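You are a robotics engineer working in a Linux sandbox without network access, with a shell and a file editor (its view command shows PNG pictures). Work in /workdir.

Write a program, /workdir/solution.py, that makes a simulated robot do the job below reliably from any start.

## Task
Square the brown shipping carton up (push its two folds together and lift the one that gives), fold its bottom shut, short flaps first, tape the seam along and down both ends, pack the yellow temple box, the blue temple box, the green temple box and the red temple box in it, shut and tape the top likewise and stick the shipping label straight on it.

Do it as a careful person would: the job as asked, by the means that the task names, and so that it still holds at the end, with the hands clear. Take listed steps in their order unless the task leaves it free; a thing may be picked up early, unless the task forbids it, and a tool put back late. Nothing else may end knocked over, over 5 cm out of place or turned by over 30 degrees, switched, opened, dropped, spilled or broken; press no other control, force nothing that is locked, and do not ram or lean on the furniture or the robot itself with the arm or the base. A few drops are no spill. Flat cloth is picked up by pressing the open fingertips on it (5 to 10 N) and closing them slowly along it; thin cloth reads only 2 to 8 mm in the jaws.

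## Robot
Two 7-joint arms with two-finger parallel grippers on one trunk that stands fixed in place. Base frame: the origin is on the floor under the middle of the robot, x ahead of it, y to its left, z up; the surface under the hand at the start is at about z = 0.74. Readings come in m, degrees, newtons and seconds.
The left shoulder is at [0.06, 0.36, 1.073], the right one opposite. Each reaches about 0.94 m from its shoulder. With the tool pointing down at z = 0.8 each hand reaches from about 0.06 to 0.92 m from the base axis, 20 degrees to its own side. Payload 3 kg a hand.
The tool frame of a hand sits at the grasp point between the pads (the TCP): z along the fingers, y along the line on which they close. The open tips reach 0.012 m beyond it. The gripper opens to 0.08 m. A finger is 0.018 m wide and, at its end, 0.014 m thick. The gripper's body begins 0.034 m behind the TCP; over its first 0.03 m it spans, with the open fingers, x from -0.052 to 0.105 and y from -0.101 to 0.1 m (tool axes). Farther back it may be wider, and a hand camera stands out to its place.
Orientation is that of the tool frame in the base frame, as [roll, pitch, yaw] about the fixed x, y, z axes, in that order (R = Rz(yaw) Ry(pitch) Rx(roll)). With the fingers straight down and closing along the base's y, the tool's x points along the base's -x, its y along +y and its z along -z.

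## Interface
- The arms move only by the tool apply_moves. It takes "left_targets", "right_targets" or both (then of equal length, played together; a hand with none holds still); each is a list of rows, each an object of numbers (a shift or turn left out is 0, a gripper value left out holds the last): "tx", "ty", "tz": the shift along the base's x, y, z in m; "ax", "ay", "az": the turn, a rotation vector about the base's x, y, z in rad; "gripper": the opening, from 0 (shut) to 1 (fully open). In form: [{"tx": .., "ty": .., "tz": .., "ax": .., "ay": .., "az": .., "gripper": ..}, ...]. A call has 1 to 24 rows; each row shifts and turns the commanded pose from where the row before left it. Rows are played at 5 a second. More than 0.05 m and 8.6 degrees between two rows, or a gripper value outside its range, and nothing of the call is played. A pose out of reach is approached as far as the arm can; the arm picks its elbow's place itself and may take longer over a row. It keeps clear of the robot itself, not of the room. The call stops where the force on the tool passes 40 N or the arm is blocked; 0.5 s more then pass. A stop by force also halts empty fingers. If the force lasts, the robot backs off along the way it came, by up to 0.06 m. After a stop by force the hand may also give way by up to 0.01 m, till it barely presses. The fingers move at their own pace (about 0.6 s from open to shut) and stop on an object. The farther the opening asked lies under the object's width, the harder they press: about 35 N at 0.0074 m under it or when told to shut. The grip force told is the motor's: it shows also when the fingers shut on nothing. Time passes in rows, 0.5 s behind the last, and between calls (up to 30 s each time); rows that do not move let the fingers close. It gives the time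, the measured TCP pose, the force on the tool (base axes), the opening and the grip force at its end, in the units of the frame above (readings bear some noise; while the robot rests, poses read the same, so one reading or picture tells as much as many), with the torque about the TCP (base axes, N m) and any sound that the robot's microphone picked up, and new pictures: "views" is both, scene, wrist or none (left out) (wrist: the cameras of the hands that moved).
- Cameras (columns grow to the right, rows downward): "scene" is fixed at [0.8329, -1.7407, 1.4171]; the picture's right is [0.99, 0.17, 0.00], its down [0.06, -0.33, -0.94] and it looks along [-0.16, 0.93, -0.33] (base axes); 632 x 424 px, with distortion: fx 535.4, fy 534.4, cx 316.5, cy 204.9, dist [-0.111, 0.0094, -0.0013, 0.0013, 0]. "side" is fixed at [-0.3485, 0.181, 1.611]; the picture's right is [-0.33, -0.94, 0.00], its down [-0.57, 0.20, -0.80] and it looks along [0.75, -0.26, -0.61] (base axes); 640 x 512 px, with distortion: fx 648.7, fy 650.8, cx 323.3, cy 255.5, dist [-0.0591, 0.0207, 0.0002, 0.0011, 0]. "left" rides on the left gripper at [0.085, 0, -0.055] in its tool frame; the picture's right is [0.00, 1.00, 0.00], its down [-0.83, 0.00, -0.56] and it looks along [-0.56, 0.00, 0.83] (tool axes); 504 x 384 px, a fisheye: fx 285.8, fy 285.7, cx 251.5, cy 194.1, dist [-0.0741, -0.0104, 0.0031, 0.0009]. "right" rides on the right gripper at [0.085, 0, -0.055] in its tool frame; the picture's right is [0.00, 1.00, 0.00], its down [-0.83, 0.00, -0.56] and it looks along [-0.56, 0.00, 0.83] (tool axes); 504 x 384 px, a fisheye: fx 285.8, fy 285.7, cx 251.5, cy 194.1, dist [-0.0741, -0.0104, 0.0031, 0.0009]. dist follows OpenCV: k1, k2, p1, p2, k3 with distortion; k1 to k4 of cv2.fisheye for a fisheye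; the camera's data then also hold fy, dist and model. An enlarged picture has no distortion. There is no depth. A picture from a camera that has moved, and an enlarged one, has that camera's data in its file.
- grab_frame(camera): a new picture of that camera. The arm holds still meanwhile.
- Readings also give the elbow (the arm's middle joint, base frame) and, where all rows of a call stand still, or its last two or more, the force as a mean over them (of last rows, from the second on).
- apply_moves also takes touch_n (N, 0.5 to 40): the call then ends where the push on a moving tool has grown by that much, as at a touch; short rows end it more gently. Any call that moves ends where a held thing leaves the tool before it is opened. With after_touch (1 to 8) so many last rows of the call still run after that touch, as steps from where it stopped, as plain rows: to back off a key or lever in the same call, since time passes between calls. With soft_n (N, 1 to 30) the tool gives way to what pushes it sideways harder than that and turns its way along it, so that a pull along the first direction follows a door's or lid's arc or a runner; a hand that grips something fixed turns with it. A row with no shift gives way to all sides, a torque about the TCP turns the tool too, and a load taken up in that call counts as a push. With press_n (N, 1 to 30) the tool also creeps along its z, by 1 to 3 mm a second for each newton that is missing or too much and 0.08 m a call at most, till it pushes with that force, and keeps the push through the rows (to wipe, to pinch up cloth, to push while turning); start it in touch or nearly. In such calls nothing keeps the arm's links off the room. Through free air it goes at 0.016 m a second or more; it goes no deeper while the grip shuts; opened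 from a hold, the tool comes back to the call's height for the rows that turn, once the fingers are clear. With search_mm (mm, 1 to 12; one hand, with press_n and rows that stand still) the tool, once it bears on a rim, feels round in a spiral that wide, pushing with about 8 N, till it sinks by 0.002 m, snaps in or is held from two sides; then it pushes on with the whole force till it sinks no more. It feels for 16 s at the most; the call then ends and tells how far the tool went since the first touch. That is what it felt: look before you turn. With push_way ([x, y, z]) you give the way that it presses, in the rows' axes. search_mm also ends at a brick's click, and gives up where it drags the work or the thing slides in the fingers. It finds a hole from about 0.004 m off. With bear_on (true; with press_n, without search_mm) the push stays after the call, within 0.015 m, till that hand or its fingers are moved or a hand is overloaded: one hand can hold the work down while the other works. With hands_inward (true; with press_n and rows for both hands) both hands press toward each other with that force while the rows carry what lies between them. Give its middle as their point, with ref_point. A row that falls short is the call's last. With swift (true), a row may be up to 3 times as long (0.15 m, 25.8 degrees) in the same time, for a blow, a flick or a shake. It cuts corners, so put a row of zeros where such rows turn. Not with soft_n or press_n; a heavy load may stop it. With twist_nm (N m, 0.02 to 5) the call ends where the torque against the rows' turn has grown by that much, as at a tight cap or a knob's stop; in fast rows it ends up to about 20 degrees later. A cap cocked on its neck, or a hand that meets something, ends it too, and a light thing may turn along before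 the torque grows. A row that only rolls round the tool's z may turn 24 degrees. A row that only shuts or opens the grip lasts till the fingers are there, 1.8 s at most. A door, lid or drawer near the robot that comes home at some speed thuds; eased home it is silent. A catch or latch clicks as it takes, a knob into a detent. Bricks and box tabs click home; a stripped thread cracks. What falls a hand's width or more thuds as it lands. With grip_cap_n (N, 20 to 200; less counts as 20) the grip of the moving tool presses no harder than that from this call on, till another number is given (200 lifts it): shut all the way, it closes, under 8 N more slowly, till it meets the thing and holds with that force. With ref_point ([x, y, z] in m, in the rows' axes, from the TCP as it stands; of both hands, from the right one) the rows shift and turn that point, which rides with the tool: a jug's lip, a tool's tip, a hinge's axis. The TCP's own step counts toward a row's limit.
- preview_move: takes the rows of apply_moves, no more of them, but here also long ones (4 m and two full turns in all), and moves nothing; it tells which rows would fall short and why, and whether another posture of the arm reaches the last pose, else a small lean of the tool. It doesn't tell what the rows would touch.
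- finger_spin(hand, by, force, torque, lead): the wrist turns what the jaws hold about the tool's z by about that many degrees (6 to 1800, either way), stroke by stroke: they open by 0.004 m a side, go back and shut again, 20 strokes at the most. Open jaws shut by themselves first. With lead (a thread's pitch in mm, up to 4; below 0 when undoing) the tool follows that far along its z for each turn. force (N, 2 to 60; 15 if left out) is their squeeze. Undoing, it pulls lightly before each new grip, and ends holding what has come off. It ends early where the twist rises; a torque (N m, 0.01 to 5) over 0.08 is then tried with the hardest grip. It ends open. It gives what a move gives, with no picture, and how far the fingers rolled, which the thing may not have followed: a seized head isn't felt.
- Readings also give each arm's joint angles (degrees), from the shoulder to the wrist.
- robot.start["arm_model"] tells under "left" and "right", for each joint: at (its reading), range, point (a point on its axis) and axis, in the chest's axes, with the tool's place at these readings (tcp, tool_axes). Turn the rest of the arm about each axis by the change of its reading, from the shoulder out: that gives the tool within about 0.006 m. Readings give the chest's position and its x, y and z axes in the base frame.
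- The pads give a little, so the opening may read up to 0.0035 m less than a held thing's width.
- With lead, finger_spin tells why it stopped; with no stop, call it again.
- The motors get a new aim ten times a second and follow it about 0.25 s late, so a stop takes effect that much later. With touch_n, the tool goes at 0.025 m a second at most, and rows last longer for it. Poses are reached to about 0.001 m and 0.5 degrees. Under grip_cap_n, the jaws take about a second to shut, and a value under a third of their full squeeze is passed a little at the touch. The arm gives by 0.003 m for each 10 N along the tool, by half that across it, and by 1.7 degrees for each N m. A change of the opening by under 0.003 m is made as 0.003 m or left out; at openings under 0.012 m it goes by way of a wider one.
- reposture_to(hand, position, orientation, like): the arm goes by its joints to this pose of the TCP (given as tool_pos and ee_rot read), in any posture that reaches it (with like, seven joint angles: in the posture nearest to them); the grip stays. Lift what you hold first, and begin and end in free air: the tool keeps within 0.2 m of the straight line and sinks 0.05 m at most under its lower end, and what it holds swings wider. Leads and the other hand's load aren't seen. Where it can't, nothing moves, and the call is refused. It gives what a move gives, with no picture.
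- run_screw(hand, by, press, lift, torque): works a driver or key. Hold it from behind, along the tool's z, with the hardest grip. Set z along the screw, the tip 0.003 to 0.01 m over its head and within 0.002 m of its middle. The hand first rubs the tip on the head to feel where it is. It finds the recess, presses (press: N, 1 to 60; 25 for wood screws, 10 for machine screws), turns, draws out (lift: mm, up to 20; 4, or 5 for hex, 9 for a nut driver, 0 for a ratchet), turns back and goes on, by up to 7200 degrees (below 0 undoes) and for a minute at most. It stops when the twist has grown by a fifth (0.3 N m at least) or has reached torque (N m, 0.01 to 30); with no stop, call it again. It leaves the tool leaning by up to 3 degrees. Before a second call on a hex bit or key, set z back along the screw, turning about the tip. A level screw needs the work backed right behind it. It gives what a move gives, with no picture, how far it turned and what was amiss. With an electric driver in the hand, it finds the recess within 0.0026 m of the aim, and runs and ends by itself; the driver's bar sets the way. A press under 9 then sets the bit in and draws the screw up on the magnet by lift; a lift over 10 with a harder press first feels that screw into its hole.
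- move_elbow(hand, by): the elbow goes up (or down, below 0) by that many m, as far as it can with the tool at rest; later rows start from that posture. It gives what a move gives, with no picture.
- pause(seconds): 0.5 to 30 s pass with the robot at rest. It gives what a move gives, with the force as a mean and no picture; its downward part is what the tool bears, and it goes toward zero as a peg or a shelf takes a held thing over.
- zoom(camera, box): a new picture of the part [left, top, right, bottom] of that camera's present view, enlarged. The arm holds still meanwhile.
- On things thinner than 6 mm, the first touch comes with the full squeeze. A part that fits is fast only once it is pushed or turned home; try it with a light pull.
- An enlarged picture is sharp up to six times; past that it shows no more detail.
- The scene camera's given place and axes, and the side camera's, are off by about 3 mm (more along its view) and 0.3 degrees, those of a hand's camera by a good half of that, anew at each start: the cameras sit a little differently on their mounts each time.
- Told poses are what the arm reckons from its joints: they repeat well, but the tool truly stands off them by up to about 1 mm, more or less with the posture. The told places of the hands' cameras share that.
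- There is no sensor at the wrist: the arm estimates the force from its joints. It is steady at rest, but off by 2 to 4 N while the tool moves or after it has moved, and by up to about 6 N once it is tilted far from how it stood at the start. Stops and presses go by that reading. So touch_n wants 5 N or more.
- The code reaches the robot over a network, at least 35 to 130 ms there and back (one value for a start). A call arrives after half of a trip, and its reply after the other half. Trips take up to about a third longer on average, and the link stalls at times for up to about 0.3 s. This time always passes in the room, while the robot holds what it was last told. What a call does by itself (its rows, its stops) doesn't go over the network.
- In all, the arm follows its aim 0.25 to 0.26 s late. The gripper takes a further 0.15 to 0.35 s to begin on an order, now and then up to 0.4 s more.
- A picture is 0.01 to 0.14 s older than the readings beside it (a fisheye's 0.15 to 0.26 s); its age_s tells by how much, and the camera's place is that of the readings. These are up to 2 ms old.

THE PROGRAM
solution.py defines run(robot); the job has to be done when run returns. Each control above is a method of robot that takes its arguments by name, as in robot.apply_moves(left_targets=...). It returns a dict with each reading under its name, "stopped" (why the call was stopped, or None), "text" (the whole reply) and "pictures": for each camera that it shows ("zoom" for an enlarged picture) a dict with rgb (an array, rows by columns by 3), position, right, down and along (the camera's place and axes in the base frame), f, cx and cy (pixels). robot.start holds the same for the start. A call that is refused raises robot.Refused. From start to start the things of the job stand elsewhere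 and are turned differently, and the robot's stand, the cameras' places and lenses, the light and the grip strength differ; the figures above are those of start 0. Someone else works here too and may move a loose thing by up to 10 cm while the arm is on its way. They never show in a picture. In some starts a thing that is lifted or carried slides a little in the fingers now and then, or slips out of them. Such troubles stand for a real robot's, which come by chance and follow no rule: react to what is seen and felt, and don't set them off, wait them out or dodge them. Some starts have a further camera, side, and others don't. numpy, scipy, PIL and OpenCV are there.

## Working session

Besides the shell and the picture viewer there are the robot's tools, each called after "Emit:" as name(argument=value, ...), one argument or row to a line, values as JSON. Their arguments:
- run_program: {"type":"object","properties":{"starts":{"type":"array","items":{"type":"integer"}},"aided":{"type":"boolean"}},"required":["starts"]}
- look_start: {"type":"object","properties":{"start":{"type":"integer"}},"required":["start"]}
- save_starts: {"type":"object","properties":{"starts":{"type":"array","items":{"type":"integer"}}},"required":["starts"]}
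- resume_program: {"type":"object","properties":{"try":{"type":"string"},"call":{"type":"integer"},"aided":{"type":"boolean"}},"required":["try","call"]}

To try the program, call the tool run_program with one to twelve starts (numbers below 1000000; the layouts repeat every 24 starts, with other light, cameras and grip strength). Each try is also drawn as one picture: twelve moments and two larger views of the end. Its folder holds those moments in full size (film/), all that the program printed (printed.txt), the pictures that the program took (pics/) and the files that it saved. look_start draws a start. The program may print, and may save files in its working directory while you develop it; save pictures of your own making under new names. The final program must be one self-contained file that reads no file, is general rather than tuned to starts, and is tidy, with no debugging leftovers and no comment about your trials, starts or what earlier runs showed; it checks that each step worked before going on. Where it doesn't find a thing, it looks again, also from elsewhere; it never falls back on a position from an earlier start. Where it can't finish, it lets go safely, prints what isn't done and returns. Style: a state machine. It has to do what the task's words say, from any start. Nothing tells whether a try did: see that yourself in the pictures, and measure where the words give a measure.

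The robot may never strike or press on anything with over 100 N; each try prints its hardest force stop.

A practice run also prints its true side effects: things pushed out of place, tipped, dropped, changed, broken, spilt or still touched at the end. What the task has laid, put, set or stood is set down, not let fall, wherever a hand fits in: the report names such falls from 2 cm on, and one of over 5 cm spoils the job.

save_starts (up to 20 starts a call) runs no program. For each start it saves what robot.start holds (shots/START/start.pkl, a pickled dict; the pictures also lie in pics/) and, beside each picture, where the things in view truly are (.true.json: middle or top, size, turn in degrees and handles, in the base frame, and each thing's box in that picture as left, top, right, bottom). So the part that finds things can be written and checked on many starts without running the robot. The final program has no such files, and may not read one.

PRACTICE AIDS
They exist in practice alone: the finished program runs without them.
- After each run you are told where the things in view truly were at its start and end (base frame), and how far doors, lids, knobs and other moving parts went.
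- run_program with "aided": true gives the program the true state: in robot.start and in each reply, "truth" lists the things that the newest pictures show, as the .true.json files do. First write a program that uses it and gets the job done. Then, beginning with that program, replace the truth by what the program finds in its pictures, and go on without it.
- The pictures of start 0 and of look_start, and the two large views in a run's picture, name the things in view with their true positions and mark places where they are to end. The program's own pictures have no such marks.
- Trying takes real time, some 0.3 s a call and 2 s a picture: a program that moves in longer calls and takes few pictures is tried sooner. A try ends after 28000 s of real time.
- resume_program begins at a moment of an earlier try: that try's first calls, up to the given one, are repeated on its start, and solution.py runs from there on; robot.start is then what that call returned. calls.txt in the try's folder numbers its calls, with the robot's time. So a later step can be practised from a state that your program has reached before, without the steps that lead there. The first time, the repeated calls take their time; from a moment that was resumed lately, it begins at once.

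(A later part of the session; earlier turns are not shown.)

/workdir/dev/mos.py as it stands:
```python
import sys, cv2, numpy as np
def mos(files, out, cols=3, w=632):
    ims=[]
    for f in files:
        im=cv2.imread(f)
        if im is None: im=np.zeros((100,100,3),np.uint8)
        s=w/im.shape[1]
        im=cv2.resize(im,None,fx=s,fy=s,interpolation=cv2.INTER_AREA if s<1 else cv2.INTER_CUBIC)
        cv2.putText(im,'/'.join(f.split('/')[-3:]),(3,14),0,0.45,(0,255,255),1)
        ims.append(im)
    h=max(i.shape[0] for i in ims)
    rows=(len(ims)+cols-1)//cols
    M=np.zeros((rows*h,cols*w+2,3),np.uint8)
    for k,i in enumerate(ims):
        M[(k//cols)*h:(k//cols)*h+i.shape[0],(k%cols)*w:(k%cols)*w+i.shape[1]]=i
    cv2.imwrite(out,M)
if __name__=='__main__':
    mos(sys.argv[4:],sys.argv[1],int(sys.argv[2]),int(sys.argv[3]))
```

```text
truly, at the end (base frame, m): brown shipping carton middle [0.698, -0.18, 0.792], turned -60.0 degrees; yellow temple box middle [0.587, -0.133, 0.764], turned -148.0 degrees; brown shipping carton inside top [0.622, -0.223, 0.748], turned -60.0 degrees; blue temple box middle [0.674, -0.302, 0.764], turned 24.0 degrees; green temple box middle [0.61, -0.168, 0.764], turned -148.0 degrees; red temple box middle [0.644, -0.227, 0.76], turned 30.0 degrees; shipping label middle [0.667, -0.212, 0.845], turned 30.0 degrees; brown shipping carton back top flap middle [0.588, -0.25, 0.843], turned to 90.0 degrees (shut 90.0, open 0.0); brown shipping carton right top flap middle [0.662, -0.295, 0.839], turned to 89.9 degrees (shut 90.0, open 0.0); brown shipping carton back wall middle [0.55, -0.272, 0.792], turned to 92.3 degrees (shut 90.0, open 0.0); brown shipping carton right wall middle [0.685, -0.331, 0.792], turned to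 87.7 degrees (shut 90.0, open 0.0); brown shipping carton front top flap middle [0.66, -0.201, 0.843], turned to 90.2 degrees (shut 90.0, open 0.0)
truly, parts that move: brown shipping carton back bottom flap turns from 90 (shut) to 0 (open) degrees: 0 at the start, -4.9 to 90.3 on the way, 90 at the end; brown shipping carton front bottom flap turns from 90 (shut) to 0 (open) degrees: 0 at the start, -1.5 to 90.3 on the way, 90 at the end; brown shipping carton left bottom flap turns from 90 (shut) to 0 (open) degrees: 0 at the start, -0.2 to 131.5 on the way, 89.7 at the end; brown shipping carton right bottom flap turns from 90 (shut) to 0 (open) degrees: -0 at the start, -0 to 128.4 on the way, 89.7 at the end; brown shipping carton back wall turns from 90 (shut) to 0 (open) degrees: 178 at the start, 48.2 to 178 on the way, 92.3 at the end; brown shipping carton left wall turns from 90 (shut) to 0 (open) degrees: 2 at the start, 2 to 131.8 on the way, 87.7 at the end; brown shipping carton right wall turns from 90 (shut) to 0 (open) degrees: 2 at the start, 2 to 131.8 on the way, 87.7 at the end; brown shipping carton back top flap turns from 90 (shut) to 0 (open) degrees: 0 at the start, -0.5 to 90.3 on the way, 90 at the end
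pick_box: the blue box is not in the jaws
The carton is packed, taped and labelled.

start 281: the program ran to its end; ended at 1023 s after 511 calls; force stops 0; side effects: none; picture: runs/125_start281/film.png
truly, at the start (base frame, m): brown shipping carton middle [0.645, -0.168, 0.742], turned -45.0 degrees; yellow temple box middle [0.457, -0.094, 0.757], turned 47.0 degrees; brown shipping carton inside top [0.613, -0.2, 0.828], turned -45.0 degrees; blue temple box middle [0.401, -0.038, 0.757], turned 43.0 degrees; green temple box middle [0.564, 0.012, 0.757], turned 46.0 degrees; red temple box middle [0.468, 0.083, 0.757], turned -145.0 degrees; shipping label middle [0.634, 0.139, 0.815], turned -45.0 degrees; label feeder middle [0.653, 0.158, 0.777], turned -45.0 degrees; brown shipping carton left bottom flap middle [0.556, -0.207, 0.749], turned to 0.0 degrees (shut 90.0, open 0.0); brown shipping carton front bottom flap middle [0.578, -0.235, 0.742], turned to 0.0 degrees (shut 90.0, open 0.0); brown shipping carton left wall middle [0.62, -0.144, 0.749], turned to 2.0 degrees (shut 90.0, open 0.0); brown shipping carton back bottom flap middle [0.699, -0.355, 0.752], turned to 0.0 degrees (shut 90.0, open 0.0); brown shipping carton right bottom flap middle [0.726, -0.377, 0.745], turned to -0.0 degrees (shut 90.0, open 0.0); brown shipping carton left top flap middle [0.684, -0.08, 0.749], turned to 0.0 degrees (shut 90.0, open 0.0); brown shipping carton back wall middle [0.765, -0.289, 0.752], turned to 178.0 degrees (shut 90.0, open 0.0); brown shipping carton front top flap middle [0.711, -0.102, 0.742], turned to 0.0 degrees (shut 90.0, open 0.0)
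truly, at the end (base frame, m): brown shipping carton middle [0.699, -0.179, 0.792], turned -60.0 degrees; yellow temple box middle [0.589, -0.132, 0.764], turned -147.0 degrees; brown shipping carton inside top [0.624, -0.222, 0.748], turned -60.0 degrees; blue temple box middle [0.674, -0.302, 0.764], turned 25.0 degrees; green temple box middle [0.61, -0.168, 0.764], turned 33.0 degrees; red temple box middle [0.643, -0.227, 0.76], turned -150.0 degrees; shipping label middle [0.671, -0.21, 0.845], turned 31.0 degrees; brown shipping carton back top flap middle [0.59, -0.25, 0.843], turned to 90.0 degrees (shut 90.0, open 0.0); brown shipping carton right top flap middle [0.664, -0.294, 0.839], turned to 89.9 degrees (shut 90.0, open 0.0); brown shipping carton back wall middle [0.553, -0.272, 0.792], turned to 92.3 degrees (shut 90.0, open 0.0); brown shipping carton right wall middle [0.687, -0.33, 0.792], turned to 87.7 degrees (shut 90.0, open 0.0); brown shipping carton front top flap middle [0.662, -0.2, 0.843], turned to 90.1 degrees (shut 90.0, open 0.0)
truly, parts that move: brown shipping carton left bottom flap turns from 90 (shut) to 0 (open) degrees: 0 at the start, -0.2 to 132.3 on the way, 89.7 at the end; brown shipping carton front bottom flap turns from 90 (shut) to 0 (open) degrees: 0 at the start, -1.5 to 90.3 on the way, 90 at the end; brown shipping carton left wall turns from 90 (shut) to 0 (open) degrees: 2 at the start, 2 to 131.8 on the way, 87.7 at the end; brown shipping carton back bottom flap turns from 90 (shut) to 0 (open) degrees: 0 at the start, -5.6 to 90.3 on the way, 90 at the end; brown shipping carton right bottom flap turns from 90 (shut) to 0 (open) degrees: -0 at the start, -0 to 128.5 on the way, 89.7 at the end; brown shipping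 carton left top flap turns from 90 (shut) to 0 (open) degrees: 0 at the start, -0.7 to 131.4 on the way, 89.9 at the end; brown shipping carton back wall turns from 90 (shut) to 0 (open) degrees: 178 at the start, 48.2 to 178 on the way, 92.3 at the end; brown shipping carton front top flap turns from 90 (shut) to 0 (open) degrees: 0 at the start, -8.6 to 90.3 on the way, 90.1 at the end
The carton is packed, taped and labelled.

start 282: the program ran to its end; ended at 1010 s after 507 calls; force stops 0; side effects: none; picture: runs/125_start282/film.png
truly, at the start (base frame, m): brown shipping carton middle [0.645, -0.168, 0.742], turned -45.0 degrees; yellow temple box middle [0.449, -0.107, 0.757], turned 76.0 degrees; brown shipping carton inside top [0.613, -0.2, 0.828], turned -45.0 degrees; blue temple box middle [0.401, -0.038, 0.757], turned 43.0 degrees; green temple box middle [0.583, 0.025, 0.757], turned 37.0 degrees; red temple box middle [0.465, 0.081, 0.757], turned 47.0 degrees; shipping label middle [0.634, 0.139, 0.815], turned -45.0 degrees; label feeder middle [0.653, 0.158, 0.777], turned -45.0 degrees; brown shipping carton front bottom flap middle [0.578, -0.235, 0.742], turned to 0.0 degrees (shut 90.0, open 0.0); brown shipping carton left bottom flap middle [0.556, -0.207, 0.749], turned to 0.0 degrees (shut 90.0, open 0.0); brown shipping carton back bottom flap middle [0.699, -0.355, 0.752], turned to 0.0 degrees (shut 90.0, open 0.0); brown shipping carton left wall middle [0.62, -0.144, 0.749], turned to 2.0 degrees (shut 90.0, open 0.0); brown shipping carton right bottom flap middle [0.726, -0.377, 0.745], turned to -0.0 degrees (shut 90.0, open 0.0); brown shipping carton back wall middle [0.765, -0.289, 0.752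], turned to 178.0 degrees (shut 90.0, open 0.0); brown shipping carton right wall middle [0.79, -0.314, 0.745], turned to 2.0 degrees (shut 90.0, open 0.0); brown shipping carton left top flap middle [0.684, -0.08, 0.749], turned to 0.0 degrees (shut 90.0, open 0.0)
truly, at the end (base frame, m): brown shipping carton middle [0.695, -0.181, 0.792], turned -60.0 degrees; yellow temple box middle [0.584, -0.136, 0.764], turned 35.0 degrees; brown shipping carton inside top [0.62, -0.224, 0.748], turned -60.0 degrees; blue temple box middle [0.679, -0.302, 0.764], turned 28.0 degrees; green temple box middle [0.609, -0.17, 0.764], turned -145.0 degrees; red temple box middle [0.644, -0.232, 0.762], turned 32.0 degrees; shipping label middle [0.665, -0.215, 0.845], turned 30.0 degrees; brown shipping carton back top flap middle [0.585, -0.251, 0.843], turned to 90.0 degrees (shut 90.0, open 0.0); brown shipping carton right top flap middle [0.659, -0.295, 0.839], turned to 89.9 degrees (shut 90.0, open 0.0); brown shipping carton back wall middle [0.548, -0.273, 0.792], turned to 92.1 degrees (shut 90.0, open 0.0); brown shipping carton right wall middle [0.682, -0.332, 0.792], turned to 87.9 degrees (shut 90.0, open 0.0); brown shipping carton front top flap middle [0.657, -0.202, 0.843], turned to 90.2 degrees (shut 90.0, open 0.0); brown shipping carton left top flap middle [0.583, -0.158, 0.839], turned to 89.9 degrees (shut 90.0, open 0.0)
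truly, parts that move: brown shipping carton front bottom flap turns from 90 (shut) to 0 (open) degrees: 0 at the start, -1.5 to 90.3 on the way, 90 at the end; brown shipping carton left bottom flap turns from 90 (shut) to 0 (open) degrees: 0 at the start, 0 to 130.3 on the way, 89.7 at the end; brown shipping carton back bottom flap turns from 90 (shut) to 0 (open) degrees: 0 at the start, -5 to 90.3 on the way, 90 at the end; brown shipping carton left wall turns from 90 (shut) to 0 (open) degrees: 2 at the start, 2 to 131.7 on the way, 87.9 at the end; brown shipping carton right bottom flap turns from 90 (shut) to 0 (open) degrees: -0 at the start, -0 to 130.1 on the way, 89.7 at the end; brown shipping carton back wall turns from 90 (shut) to 0 (open) degrees: 178 at the start, 48.3 to 178 on the way, 92.1 at the end; brown shipping carton right wall turns from 90 (shut) to 0 (open) degrees: 2 at the start, 2 to 131.7 on the way, 87.9 at the end; brown shipping carton left top flap turns from 90 (shut) to 0 (open) degrees: 0 at the start, -1 to 131.5 on the way, 89.9 at the end
The carton is packed, taped and labelled.

start 283: the program ran to its end; ended at 1069 s after 544 calls; force stops 0; side effects: none; picture: runs/125_start283/film.png
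truly, at the start (base frame, m): brown shipping carton middle [0.645, -0.168, 0.742], turned -45.0 degrees; yellow temple box middle [0.457, -0.094, 0.757], turned 47.0 degrees; brown shipping carton inside top [0.613, -0.2, 0.828], turned -45.0 degrees; blue temple box middle [0.366, -0.04, 0.757], turned -133.0 degrees; green temple box middle [0.564, 0.012, 0.757], turned 46.0 degrees; red temple box middle [0.477, 0.099, 0.757], turned -122.0 degrees; shipping label middle [0.634, 0.139, 0.815], turned -45.0 degrees; label feeder middle [0.653, 0.158, 0.777], turned -45.0 degrees; brown shipping carton left bottom flap middle [0.556, -0.207, 0.749], turned to 0.0 degrees (shut 90.0, open 0.0); brown shipping carton front bottom flap middle [0.578, -0.235, 0.742], turned to 0.0 degrees (shut 90.0, open 0.0); brown shipping carton left wall middle [0.62, -0.144, 0.749], turned to 2.0 degrees (shut 90.0, open 0.0); brown shipping carton left top flap middle [0.684, -0.08, 0.749], turned to 0.0 degrees (shut 90.0, open 0.0); brown shipping carton back bottom flap middle [0.699, -0.355, 0.752], turned to 0.0 degrees (shut 90.0, open 0.0); carton leaflet middle [0.902, -0.046, 0.888], turned -45.0 degrees; brown shipping carton front top flap middle [0.711, -0.102, 0.742], turned to 0.0 degrees (shut 90.0, open 0.0); brown shipping carton right bottom flap middle [0.726, -0.377, 0.745], turned to -0.0 degrees (shut 90.0, open 0.0)
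truly, at the end (base frame, m): brown shipping carton middle [0.698, -0.181, 0.792], turned -60.0 degrees; yellow temple box middle [0.589, -0.138, 0.764], turned 36.0 degrees; brown shipping carton inside top [0.622, -0.223, 0.748], turned -60.0 degrees; blue temple box middle [0.684, -0.302, 0.764], turned -151.0 degrees; green temple box middle [0.666, -0.264, 0.764], turned 29.0 degrees; red temple box middle [0.631, -0.203, 0.762], turned -149.0 degrees; shipping label middle [0.669, -0.219, 0.845], turned 29.0 degrees; brown shipping carton back top flap middle [0.587, -0.25, 0.843], turned to 90.0 degrees (shut 90.0, open 0.0); brown shipping carton right top flap middle [0.661, -0.295, 0.839], turned to 89.9 degrees (shut 90.0, open 0.0); brown shipping carton back wall middle [0.55, -0.271, 0.792], turned to 92.0 degrees (shut 90.0, open 0.0); brown shipping carton right wall middle [0.684, -0.332, 0.792], turned to 88.0 degrees (shut 90.0, open 0.0); brown shipping carton front top flap middle [0.66, -0.202, 0.843], turned to 90.2 degrees (shut 90.0, open 0.0)
truly, parts that move: brown shipping carton left bottom flap turns from 90 (shut) to 0 (open) degrees: 0 at the start, -0.1 to 130.8 on the way, 89.7 at the end; brown shipping carton front bottom flap turns from 90 (shut) to 0 (open) degrees: 0 at the start, -1.5 to 90.3 on the way, 90 at the end; brown shipping carton left wall turns from 90 (shut) to 0 (open) degrees: 2 at the start, 2 to 131.5 on the way, 88 at the end; brown shipping carton left top flap turns from 90 (shut) to 0 (open) degrees: 0 at the start, -0.8 to 129.7 on the way, 89.9 at the end; brown shipping carton back bottom flap turns from 90 (shut) to 0 (open) degrees: 0 at the start, -5 to 90.3 on the way, 90 at the end; brown shipping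 carton front top flap turns from 90 (shut) to 0 (open) degrees: 0 at the start, -4.8 to 90.3 on the way, 90.2 at the end; brown shipping carton right bottom flap turns from 90 (shut) to 0 (open) degrees: -0 at the start, -0 to 130.6 on the way, 89.7 at the end; brown shipping carton right wall turns from 90 (shut) to 0 (open) degrees: 2 at the start, 2 to 131.5 on the way, 88 at the end
pick_box: the red box is not in the jaws
fold_long_flaps: a long flap is not down
The carton is packed, taped and labelled.

start 285: the program ran to its end; ended at 1091 s after 535 calls; force stops 0; side effects: none; picture: runs/125_start285/film.png
truly, at the start (base frame, m): brown shipping carton middle [0.645, -0.168, 0.742], turned -45.0 degrees; yellow temple box middle [0.457, -0.094, 0.757], turned 47.0 degrees; brown shipping carton inside top [0.613, -0.2, 0.828], turned -45.0 degrees; blue temple box middle [0.395, -0.018, 0.757], turned 134.0 degrees; green temple box middle [0.572, -0.018, 0.757], turned 58.0 degrees; red temple box middle [0.47, 0.049, 0.757], turned -51.0 degrees; shipping label middle [0.634, 0.139, 0.815], turned -45.0 degrees; label feeder middle [0.653, 0.158, 0.777], turned -45.0 degrees; brown shipping carton front bottom flap middle [0.579, -0.235, 0.742], turned to 0.0 degrees (shut 90.0, open 0.0); brown shipping carton left bottom flap middle [0.556, -0.207, 0.749], turned to 0.0 degrees (shut 90.0, open 0.0); brown shipping carton back bottom flap middle [0.699, -0.355, 0.752], turned to 0.0 degrees (shut 90.0, open 0.0); brown shipping carton left wall middle [0.62, -0.143, 0.749], turned to 2.0 degrees (shut 90.0, open 0.0); brown shipping carton right bottom flap middle [0.726, -0.377, 0.745], turned to -0.0 degrees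 (shut 90.0, open 0.0); brown shipping carton left top flap middle [0.684, -0.08, 0.749], turned to 0.0 degrees (shut 90.0, open 0.0); brown shipping carton back wall middle [0.765, -0.288, 0.752], turned to 178.0 degrees (shut 90.0, open 0.0); brown shipping carton right wall middle [0.79, -0.313, 0.745], turned to 2.0 degrees (shut 90.0, open 0.0)
truly, at the end (base frame, m): brown shipping carton middle [0.696, -0.181, 0.792], turned -60.0 degrees; yellow temple box middle [0.583, -0.141, 0.764], turned -143.0 degrees; brown shipping carton inside top [0.621, -0.225, 0.748], turned -60.0 degrees; blue temple box middle [0.684, -0.303, 0.764], turned 30.0 degrees; green temple box middle [0.665, -0.266, 0.764], turned 30.0 degrees; red temple box middle [0.629, -0.204, 0.762], turned -148.0 degrees; shipping label middle [0.667, -0.219, 0.845], turned 31.0 degrees; brown shipping carton back top flap middle [0.586, -0.252, 0.843], turned to 90.0 degrees (shut 90.0, open 0.0); brown shipping carton right top flap middle [0.661, -0.296, 0.839], turned to 89.9 degrees (shut 90.0, open 0.0); brown shipping carton back wall middle [0.549, -0.274, 0.792], turned to 91.8 degrees (shut 90.0, open 0.0); brown shipping carton right wall middle [0.684, -0.333, 0.792], turned to 88.2 degrees (shut 90.0, open 0.0); brown shipping carton front top flap middle [0.659, -0.203, 0.843], turned to 90.2 degrees (shut 90.0, open 0.0)
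truly, parts that move: brown shipping carton front bottom flap turns from 90 (shut) to 0 (open) degrees: 0 at the start, -1.5 to 90.3 on the way, 90 at the end; brown shipping carton left bottom flap turns from 90 (shut) to 0 (open) degrees: 0 at the start, -0.1 to 130 on the way, 89.7 at the end; brown shipping carton back bottom flap turns from 90 (shut) to 0 (open) degrees: 0 at the start, -5.1 to 90.3 on the way, 90 at the end; brown shipping carton left wall turns from 90 (shut) to 0 (open) degrees: 2 at the start, 2 to 131.4 on the way, 88.2 at the end; brown shipping carton right bottom flap turns from 90 (shut) to 0 (open) degrees: -0 at the start, -0.1 to 132.4 on the way, 89.7 at the end; brown shipping carton left top flap turns from 90 (shut) to 0 (open) degrees: 0 at the start, -0.6 to 131.8 on the way, 89.9 at the end; brown shipping carton back wall turns from 90 (shut) to 0 (open) degrees: 178 at the start, 48.6 to 178 on the way, 91.8 at the end; brown shipping carton right wall turns from 90 (shut) to 0 (open) degrees: 2 at the start, 2 to 131.4 on the way, 88.2 at the end
take_gun: stopped in row 7 (right hand): the held thing left the tool; the commanded pose is now the measured one
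shift_box: stopped in row 4 (right hand): the held thing left the tool; the commanded pose is now the measured one
The carton is packed, taped and labelled.

start 286: the program ran to its end; ended at 1005 s after 501 calls; force stops 0; side effects: none; picture: runs/125_start286/film.png
truly, at the start (base frame, m): brown shipping carton middle [0.603, -0.212, 0.742], turned -47.0 degrees; yellow temple box middle [0.454, -0.101, 0.757], turned 38.0 degrees; brown shipping carton inside top [0.571, -0.242, 0.828], turned -47.0 degrees; blue temple box middle [0.399, -0.018, 0.757], turned 40.0 degrees; green temple box middle [0.547, 0.002, 0.757], turned -154.0 degrees; red temple box middle [0.52, 0.086, 0.757], turned -131.0 degrees; shipping label middle [0.638, 0.157, 0.815], turned -31.0 degrees; label feeder middle [0.651, 0.179, 0.777], turned -31.0 degrees; brown shipping carton left bottom flap middle [0.514, -0.248, 0.749], turned to 0.0 degrees (shut 90.0, open 0.0); brown shipping carton front bottom flap middle [0.535, -0.276, 0.742], turned to 0.0 degrees (shut 90.0, open 0.0); brown shipping carton left wall middle [0.579, -0.186, 0.749], turned to 2.0 degrees (shut 90.0, open 0.0); brown shipping carton back bottom flap middle [0.652, -0.4, 0.752], turned to 0.0 degrees (shut 90.0, open 0.0); brown shipping carton left top flap middle [0.644, -0.124, 0.749], turned to 0.0 degrees (shut 90.0, open 0.0); brown shipping carton front top flap middle [0.671, -0.147, 0.742], turned to 0.0 degrees (shut 90.0, open 0.0); brown shipping carton back wall middle [0.72, -0.335, 0.752], turned to 178.0 degrees (shut 90.0, open 0.0); brown shipping carton right bottom flap middle [0.679, -0.422, 0.745], turned to -0.0 degrees (shut 90.0, open 0.0)
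truly, at the end (base frame, m): brown shipping carton middle [0.689, -0.181, 0.792], turned -59.0 degrees; yellow temple box middle [0.575, -0.138, 0.764], turned 34.0 degrees; brown shipping carton inside top [0.614, -0.226, 0.748], turned -59.0 degrees; blue temple box middle [0.668, -0.304, 0.764], turned 26.0 degrees; green temple box middle [0.6, -0.174, 0.764], turned -144.0 degrees; red temple box middle [0.641, -0.232, 0.762], turned 32.0 degrees; shipping label middle [0.661, -0.223, 0.845], turned 30.0 degrees; brown shipping carton back top flap middle [0.58, -0.253, 0.843], turned to 90.0 degrees (shut 90.0, open 0.0); brown shipping carton right top flap middle [0.655, -0.297, 0.839], turned to 89.9 degrees (shut 90.0, open 0.0); brown shipping carton back wall middle [0.543, -0.275, 0.792], turned to 92.0 degrees (shut 90.0, open 0.0); brown shipping carton right wall middle [0.678, -0.333, 0.792], turned to 88.0 degrees (shut 90.0, open 0.0); brown shipping carton front top flap middle [0.652, -0.203, 0.843], turned to 90.2 degrees (shut 90.0, open 0.0); brown shipping carton left top flap middle [0.576, -0.16, 0.839], turned to 89.9 degrees (shut 90.0, open 0.0)
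truly, parts that move: brown shipping carton left bottom flap turns from 90 (shut) to 0 (open) degrees: 0 at the start, 0 to 130.3 on the way, 89.7 at the end; brown shipping carton front bottom flap turns from 90 (shut) to 0 (open) degrees: 0 at the start, -1.4 to 90.3 on the way, 90 at the end; brown shipping carton left wall turns from 90 (shut) to 0 (open) degrees: 2 at the start, 2 to 132.1 on the way, 88 at the end; brown shipping carton back bottom flap turns from 90 (shut) to 0 (open) degrees: 0 at the start, -5 to 90.3 on the way, 90 at the end; brown shipping carton left top flap turns from 90 (shut) to 0 (open) degrees: 0 at the start, -0.8 to 130.5 on the way, 89.9 at the end; brown shipping carton front top flap turns from 90 (shut) to 0 (open) degrees: 0 at the start, -7 to 90.3 on the way, 90.2 at the end; brown shipping carton back wall turns from 90 (shut) to 0 (open) degrees: 178 at the start, 47.9 to 178 on the way, 92 at the end; brown shipping carton right bottom flap turns from 90 (shut) to 0 (open) degrees: -0 at the start, -0.4 to 131.9 on the way, 89.7 at the end
The carton is packed, taped and labelled.

start 287: the program ran to its end; ended at 1064 s after 520 calls; force stops 0; side effects: none; picture: runs/125_start287/film.png
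truly, at the start (base frame, m): brown shipping carton middle [0.563, -0.256, 0.742], turned -31.0 degrees; yellow temple box middle [0.42, -0.161, 0.757], turned 46.0 degrees; brown shipping carton inside top [0.54, -0.294, 0.828], turned -31.0 degrees; blue temple box middle [0.345, -0.053, 0.757], turned 41.0 degrees; green temple box middle [0.529, -0.051, 0.757], turned 49.0 degrees; red temple box middle [0.47, 0.061, 0.757], turned -21.0 degrees; shipping label middle [0.571, 0.098, 0.815], turned -47.0 degrees; label feeder middle [0.59, 0.116, 0.777], turned -47.0 degrees; brown shipping carton back bottom flap middle [0.66, -0.425, 0.752], turned to 0.0 degrees (shut 90.0, open 0.0); brown shipping carton front bottom flap middle [0.515, -0.336, 0.742], turned to 0.0 degrees (shut 90.0, open 0.0); brown shipping carton left bottom flap middle [0.487, -0.315, 0.749], turned to 0.0 degrees (shut 90.0, open 0.0); brown shipping carton right bottom flap middle [0.692, -0.439, 0.745], turned to -0.0 degrees (shut 90.0, open 0.0); brown shipping carton back wall middle [0.709, -0.344, 0.752], turned to 178.0 degrees (shut 90.0, open 0.0); brown shipping carton left top flap middle [0.58, -0.161, 0.749], turned to 0.0 degrees (shut 90.0, open 0.0); brown shipping carton left wall middle [0.533, -0.238, 0.749], turned to 2.0 degrees (shut 90.0, open 0.0); brown shipping carton right wall middle [0.739, -0.363, 0.745], turned to 2.0 degrees (shut 90.0, open 0.0)
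truly, at the end (base frame, m): brown shipping carton middle [0.659, -0.214, 0.792], turned -59.0 degrees; yellow temple box middle [0.55, -0.174, 0.764], turned 34.0 degrees; brown shipping carton inside top [0.585, -0.259, 0.748], turned -59.0 degrees; blue temple box middle [0.65, -0.335, 0.764], turned 30.0 degrees; green temple box middle [0.627, -0.299, 0.764], turned 30.0 degrees; red temple box middle [0.593, -0.239, 0.762], turned 33.0 degrees; shipping label middle [0.633, -0.256, 0.845], turned 31.0 degrees; brown shipping carton right top flap middle [0.626, -0.33, 0.839], turned to 89.9 degrees (shut 90.0, open 0.0); brown shipping carton back top flap middle [0.55, -0.287, 0.843], turned to 90.0 degrees (shut 90.0, open 0.0); brown shipping carton back wall middle [0.513, -0.309, 0.792], turned to 92.0 degrees (shut 90.0, open 0.0); brown shipping carton right wall middle [0.649, -0.366, 0.792], turned to 88.0 degrees (shut 90.0, open 0.0); brown shipping carton front top flap middle [0.622, -0.237, 0.843], turned to 90.1 degrees (shut 90.0, open 0.0); brown shipping carton left top flap middle [0.547, -0.193, 0.839], turned to 89.9 degrees (shut 90.0, open 0.0); brown shipping carton back bottom flap middle [0.55, -0.287, 0.742], turned to 90.0 degrees (shut 90.0, open 0.0)
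truly, parts that move: brown shipping carton back bottom flap turns from 90 (shut) to 0 (open) degrees: 0 at the start, -5.1 to 90.3 on the way, 90 at the end; brown shipping carton front bottom flap turns from 90 (shut) to 0 (open) degrees: 0 at the start, -1.5 to 90.3 on the way, 90 at the end; brown shipping carton left bottom flap turns from 90 (shut) to 0 (open) degrees: 0 at the start, -0.2 to 130.4 on the way, 89.7 at the end; brown shipping carton right bottom flap turns from 90 (shut) to 0 (open) degrees: -0 at the start, -0.6 to 132.9 on the way, 89.7 at the end; brown shipping carton back wall turns from 90 (shut) to 0 (open) degrees: 178 at the start, 47.8 to 178 on the way, 92 at the end; brown shipping carton left top flap turns from 90 (shut) to 0 (open) degrees: 0 at the start, -0.2 to 131.1 on the way, 89.9 at the end; brown shipping carton left wall turns from 90 (shut) to 0 (open) degrees: 2 at the start, 2 to 132.2 on the way, 88 at the end; brown shipping carton right wall turns from 90 (shut) to 0 (open) degrees: 2 at the start, 2 to 132.2 on the way, 88 at the end
The carton is packed, taped and labelled.
```

```bash
cd /workdir && python3 dev/mos.py dev/m.png 4 400 runs/125_start*/film/11_* && ls runs/125_start274/film && cmp solution.py hist/solution_125.py && echo same; grep -n -i -E "truth|aided|open\(|imwrite|pickle|start [0-9]|trial|debug" solution.py | head
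```

```text
00_0s.png
01_45s.png
02_83s.png
03_126s.png
04_181s.png
05_255s.png
06_356s.png
07_491s.png
08_679s.png
09_794s.png
10_928s.png
11_1042s.png
same
```

View /workdir/dev/m.png

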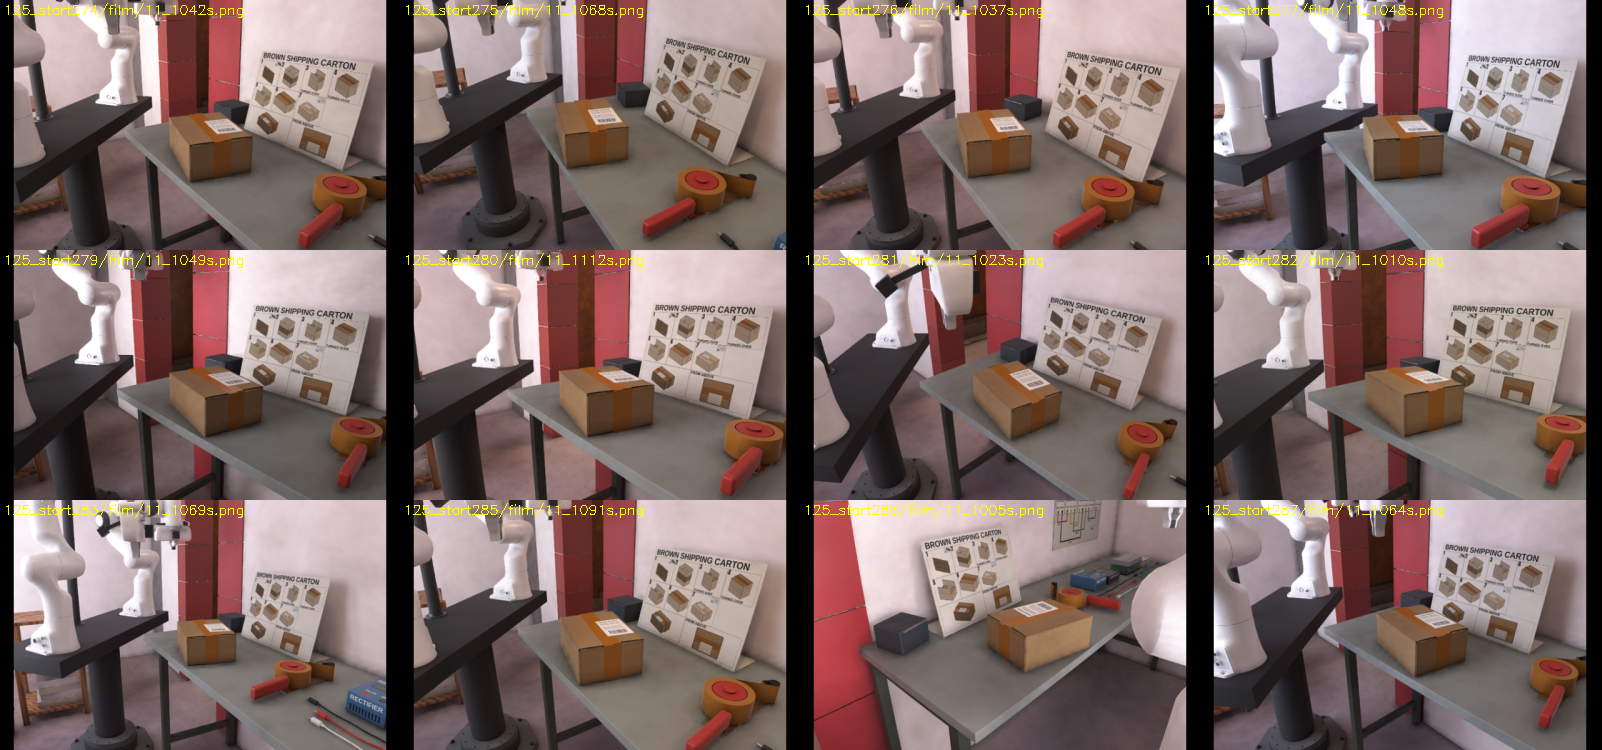

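View /workdir/runs/125_start285/film.png

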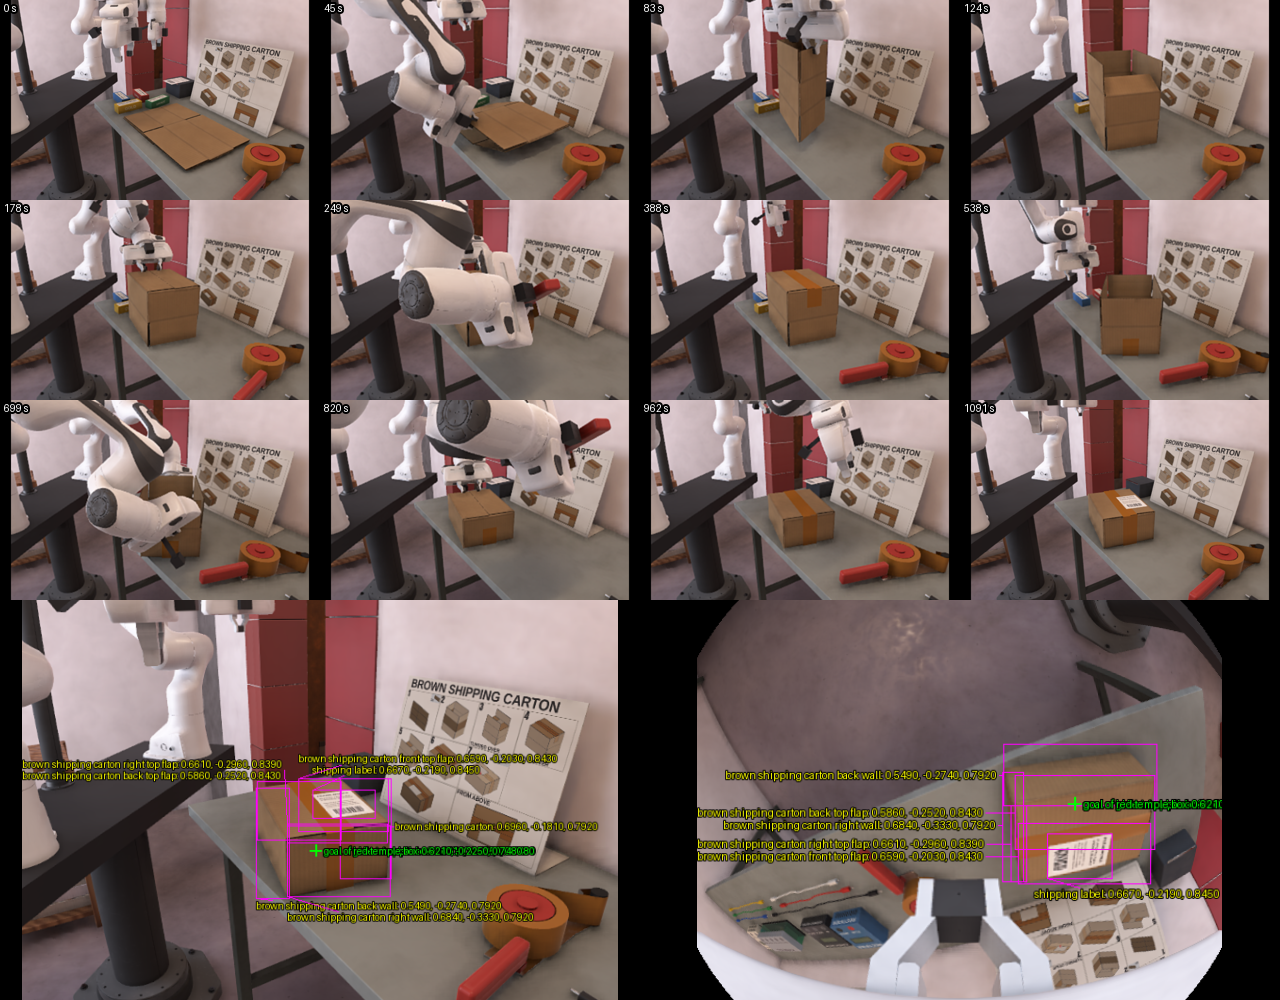

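View /workdir/runs/125_start283/film.png

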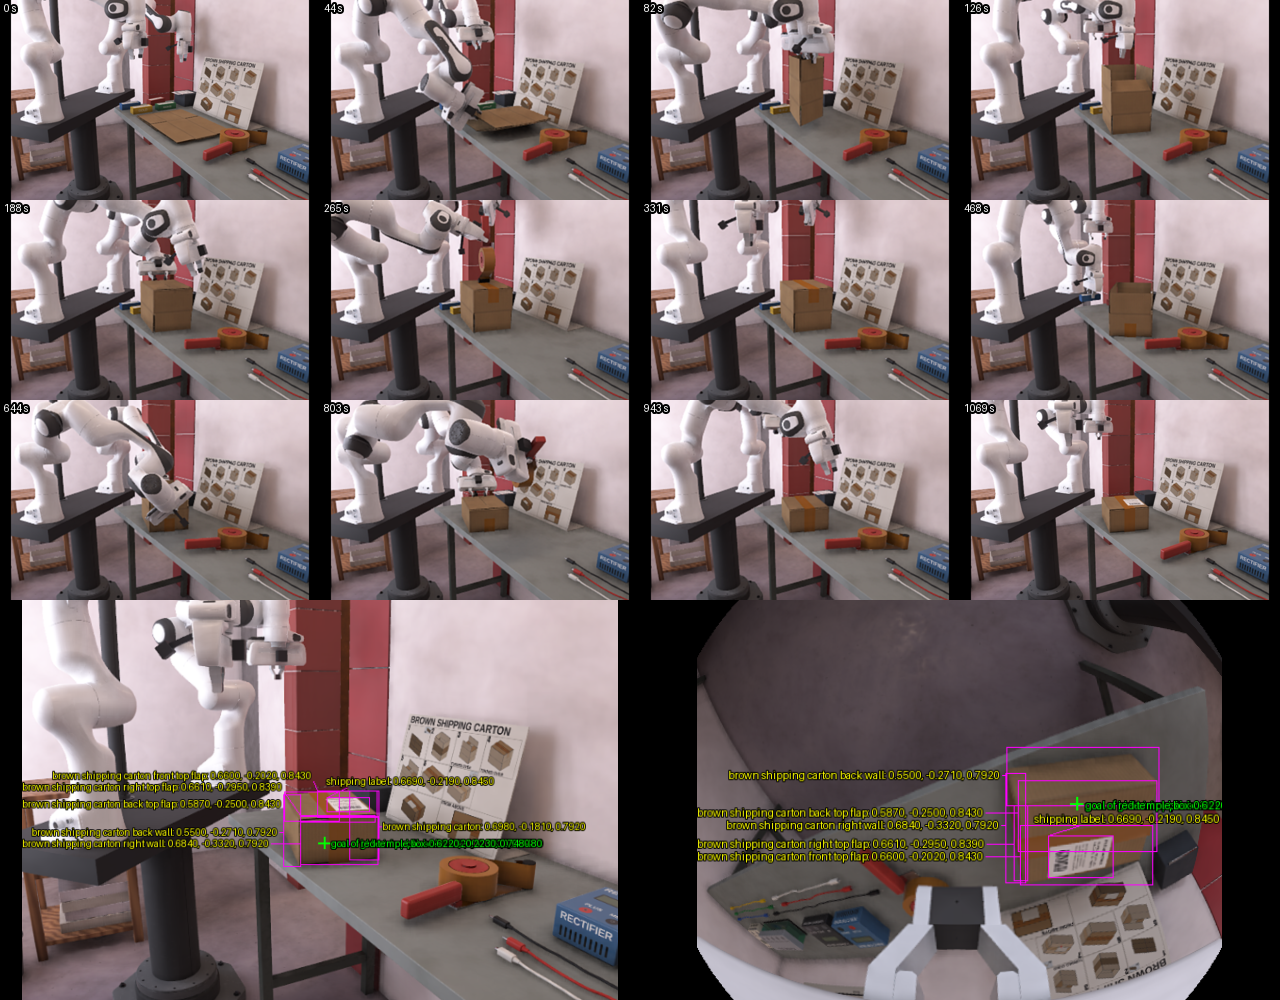

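```bash
cd /workdir && for d in runs/125_start*; do echo "== $d"; cat $d/printed.txt; done; grep -n "is not in the jaws" -B14 solution.py | sed -n 1,70p
```

```text
== runs/125_start274
pick_box: the blue box is not in the jaws
The carton is packed, taped and labelled.
== runs/125_start275
pick_box: stopped in row 4 (right hand): the held thing left the tool; the commanded pose is now the measured one
pick_box: stopped in row 4 (right hand): the held thing left the tool; the commanded pose is now the measured one
The carton is packed, taped and labelled.
== runs/125_start276
The carton is packed, taped and labelled.
== runs/125_start277
The carton is packed, taped and labelled.
== runs/125_start279
The carton is packed, taped and labelled.
== runs/125_start280
pick_box: the blue box is not in the jaws
The carton is packed, taped and labelled.
== runs/125_start281
The carton is packed, taped and labelled.
== runs/125_start282
The carton is packed, taped and labelled.
== runs/125_start283
pick_box: the red box is not in the jaws
fold_long_flaps: a long flap is not down
The carton is packed, taped and labelled.
== runs/125_start285
take_gun: stopped in row 7 (right hand): the held thing left the tool; the commanded pose is now the measured one
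shift_box: stopped in row 4 (right hand): the held thing left the tool; the commanded pose is now the measured one
The carton is packed, taped and labelled.
== runs/125_start286
The carton is packed, taped and labelled.
== runs/125_start287
The carton is packed, taped and labelled.
993-                  for shift in np.arange(0, 0.1, 0.02)]
994-        places[1:] = [place for place in places[1:]
995-                      if min(clearance(board.skin(), self.obstacles()) for board in place.boards()) > 0.025]
996-        carton = next((place for place in places
997-                       if slack("left", flap_grips(place.pose, place.shear)[0]) > 0.015), places[-1])
998-        swing = [holding(half + (foot - half) * ramp(t, pitch, 90) - length * cos(t) + height * sin(t),
999-                         length * sin(t) + height * cos(t) + 0.028 * ramp(t, pitch, 70), max(pitch, t))
1000-                 .moved((carton.pose.p - places[0].pose.p) * ramp(t, 55, 90))
1001-                 for t in (4, 14, 24, pitch - 4, 52, 62, 75, 90)]
1002-        arms.grip(right=0.015)      # shut at once, the slanting jaws would crease the flap
1003-        for pose in swing[:4]:
1004-            with contextlib.suppress(Trouble):      # the robot halts where the flap comes loose between the jaws
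1005-                arms.move(right=pose, step=0.012)
1006-        arms.grip(right=0)
1007:        require(arms.holds_board("right"), "the flap is not in the jaws")
--
1035-                      if slack("left", flap_grips(carton.pose, carton.shear, 0.045, e)[0]) > 0.012 or e > 0.045)
1036-        aloft = self.work_poses()[0].at(-offset, 0.01, 0)
1037-
1038-        def holding_between(a, b, share, shear):
1039-            pose = on_table(*(a.p + share * (b.p - a.p))[:2], a.yaw + share * wrap(b.yaw - a.yaw))
1040-            return flap_grips(pose, shear, 0.045, offset)
1041-
1042-        left, right = flap_grips(carton.pose, carton.shear, 0, offset)
1043-        over, high = left.moved(Z * 0.05 - left.R[:, 2] * 0.03), right.moved(Z * 0.12 + self.table.R[:, 0] * 0.03)
1044-        arms.reposture("right", high, (-60, 45, 77, 98, -49, 66, 15))      # the elbow makes way for the left wrist
1045-        arms.fly(left=[Pose(over.p + Z * 0.05 - self.table.R[:, 0] * 0.15, aim(self.table.yaw - 80)), over],
1046-                 right=[high, right.moved(Z * 0.06)], jaws={"left": 0.034, "right": 0.034})
1047-        arms.move(left=[left.moved(Z * 0.03), left], right=[right.moved(Z * 0.03), right], step=0.015)
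1048-        arms.grip(left=0, right=0)
1049:        require(all(map(arms.holds_board, SHOULDER)), "a short flap is not in the jaws")
--
1300-        self.gun, self.gun_place, grip = gun, self.gun_place or gun, gun @ GUN_GRIP
1301-        arms.move(right=[grip.moved(Z * 0.03), grip], jaws={"right": 0.05}, step=0.015)
1302-        arms.grip(right=0)
1303-        self.grip = GUN_GRIP
1304-        arms.move(right=[grip.moved(Z * 0.02), grip.moved(Z * 0.1 - gun.R[:, 0] * 0.02)], step=0.015, rest=1)
1305-        self.see_gun_in_hand()
1306-        return "lay_gun_down" if self.taped else "bring_gun"
1307-
1308-    def holds_gun(self):
1309-        return self.grip is not None and 0.018 < self.arms.opening("right") < 0.032
1310-
1311-    def see_gun_in_hand(self):
1312-        """Measure how the gun sits in the jaws: it may slide and tilt between the pads. Shading
1313-        feigns a small tilt, so only a large one is believed."""
1314:        require(self.holds_gun(), "the tape gun is not in the jaws")
--
1745-            grip, final = self.best_grip(colour)
1746-            still = np.linalg.norm(self.boxes[colour].pose.p - planned.p) < 0.012
1747-            aligned = not hidden and (grip.R * arms.target["right"].R).sum() > 2.7
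1748-            require(still or tries_left, f"the {colour} box keeps moving")
1749-            if still and (aligned or hidden):
1750-                break
1751-        if not aligned:
1752-            self.swing_to(grip.moved(Z * 0.1))
1753-        block = self.boxes[colour]
1754-        arms.move(right=grip.moved(Z * 0.03), jaws={"right": 2 * block.high[1] + 0.012}, step=0.025, rest=1)
1755-        require(not arms.move(right=grip, step=0.005, touch_n=9), f"a finger meets something at the {colour} box")
1756-        arms.grip(right=0)
1757-        out = out_from_under(self.label, block)
1758-        arms.move(right=[grip.moved(Z * 0.012 + out), grip.moved(Z * 0.05 + out)], step=0.015)
1759:        require(abs(arms.opening("right") - 2 * block.high[1]) < 0.006, f"the {colour} box is not in the jaws")
--
2004-        """Look how the label hangs, let its far end touch the far flap and roll the rest down.
2005-        The left hand holds it there while the right one's finger comes off the glue."""
2006-        arms, middle, goal = self.arms, self.label_place(0), self.label_place()
2007-        hover = pinching(middle, 0.055, 0.095)
2008-        arms.reposture("right", hover.moved(Z * 0.07), (-58, 70, 75, 95, -30, 70, -186))
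2009-        arms.fly(right=hover, left=looking_at(middle(0.03, 0, 0.03), 0.33, aim(self.carton.pose.yaw, 15)),
```

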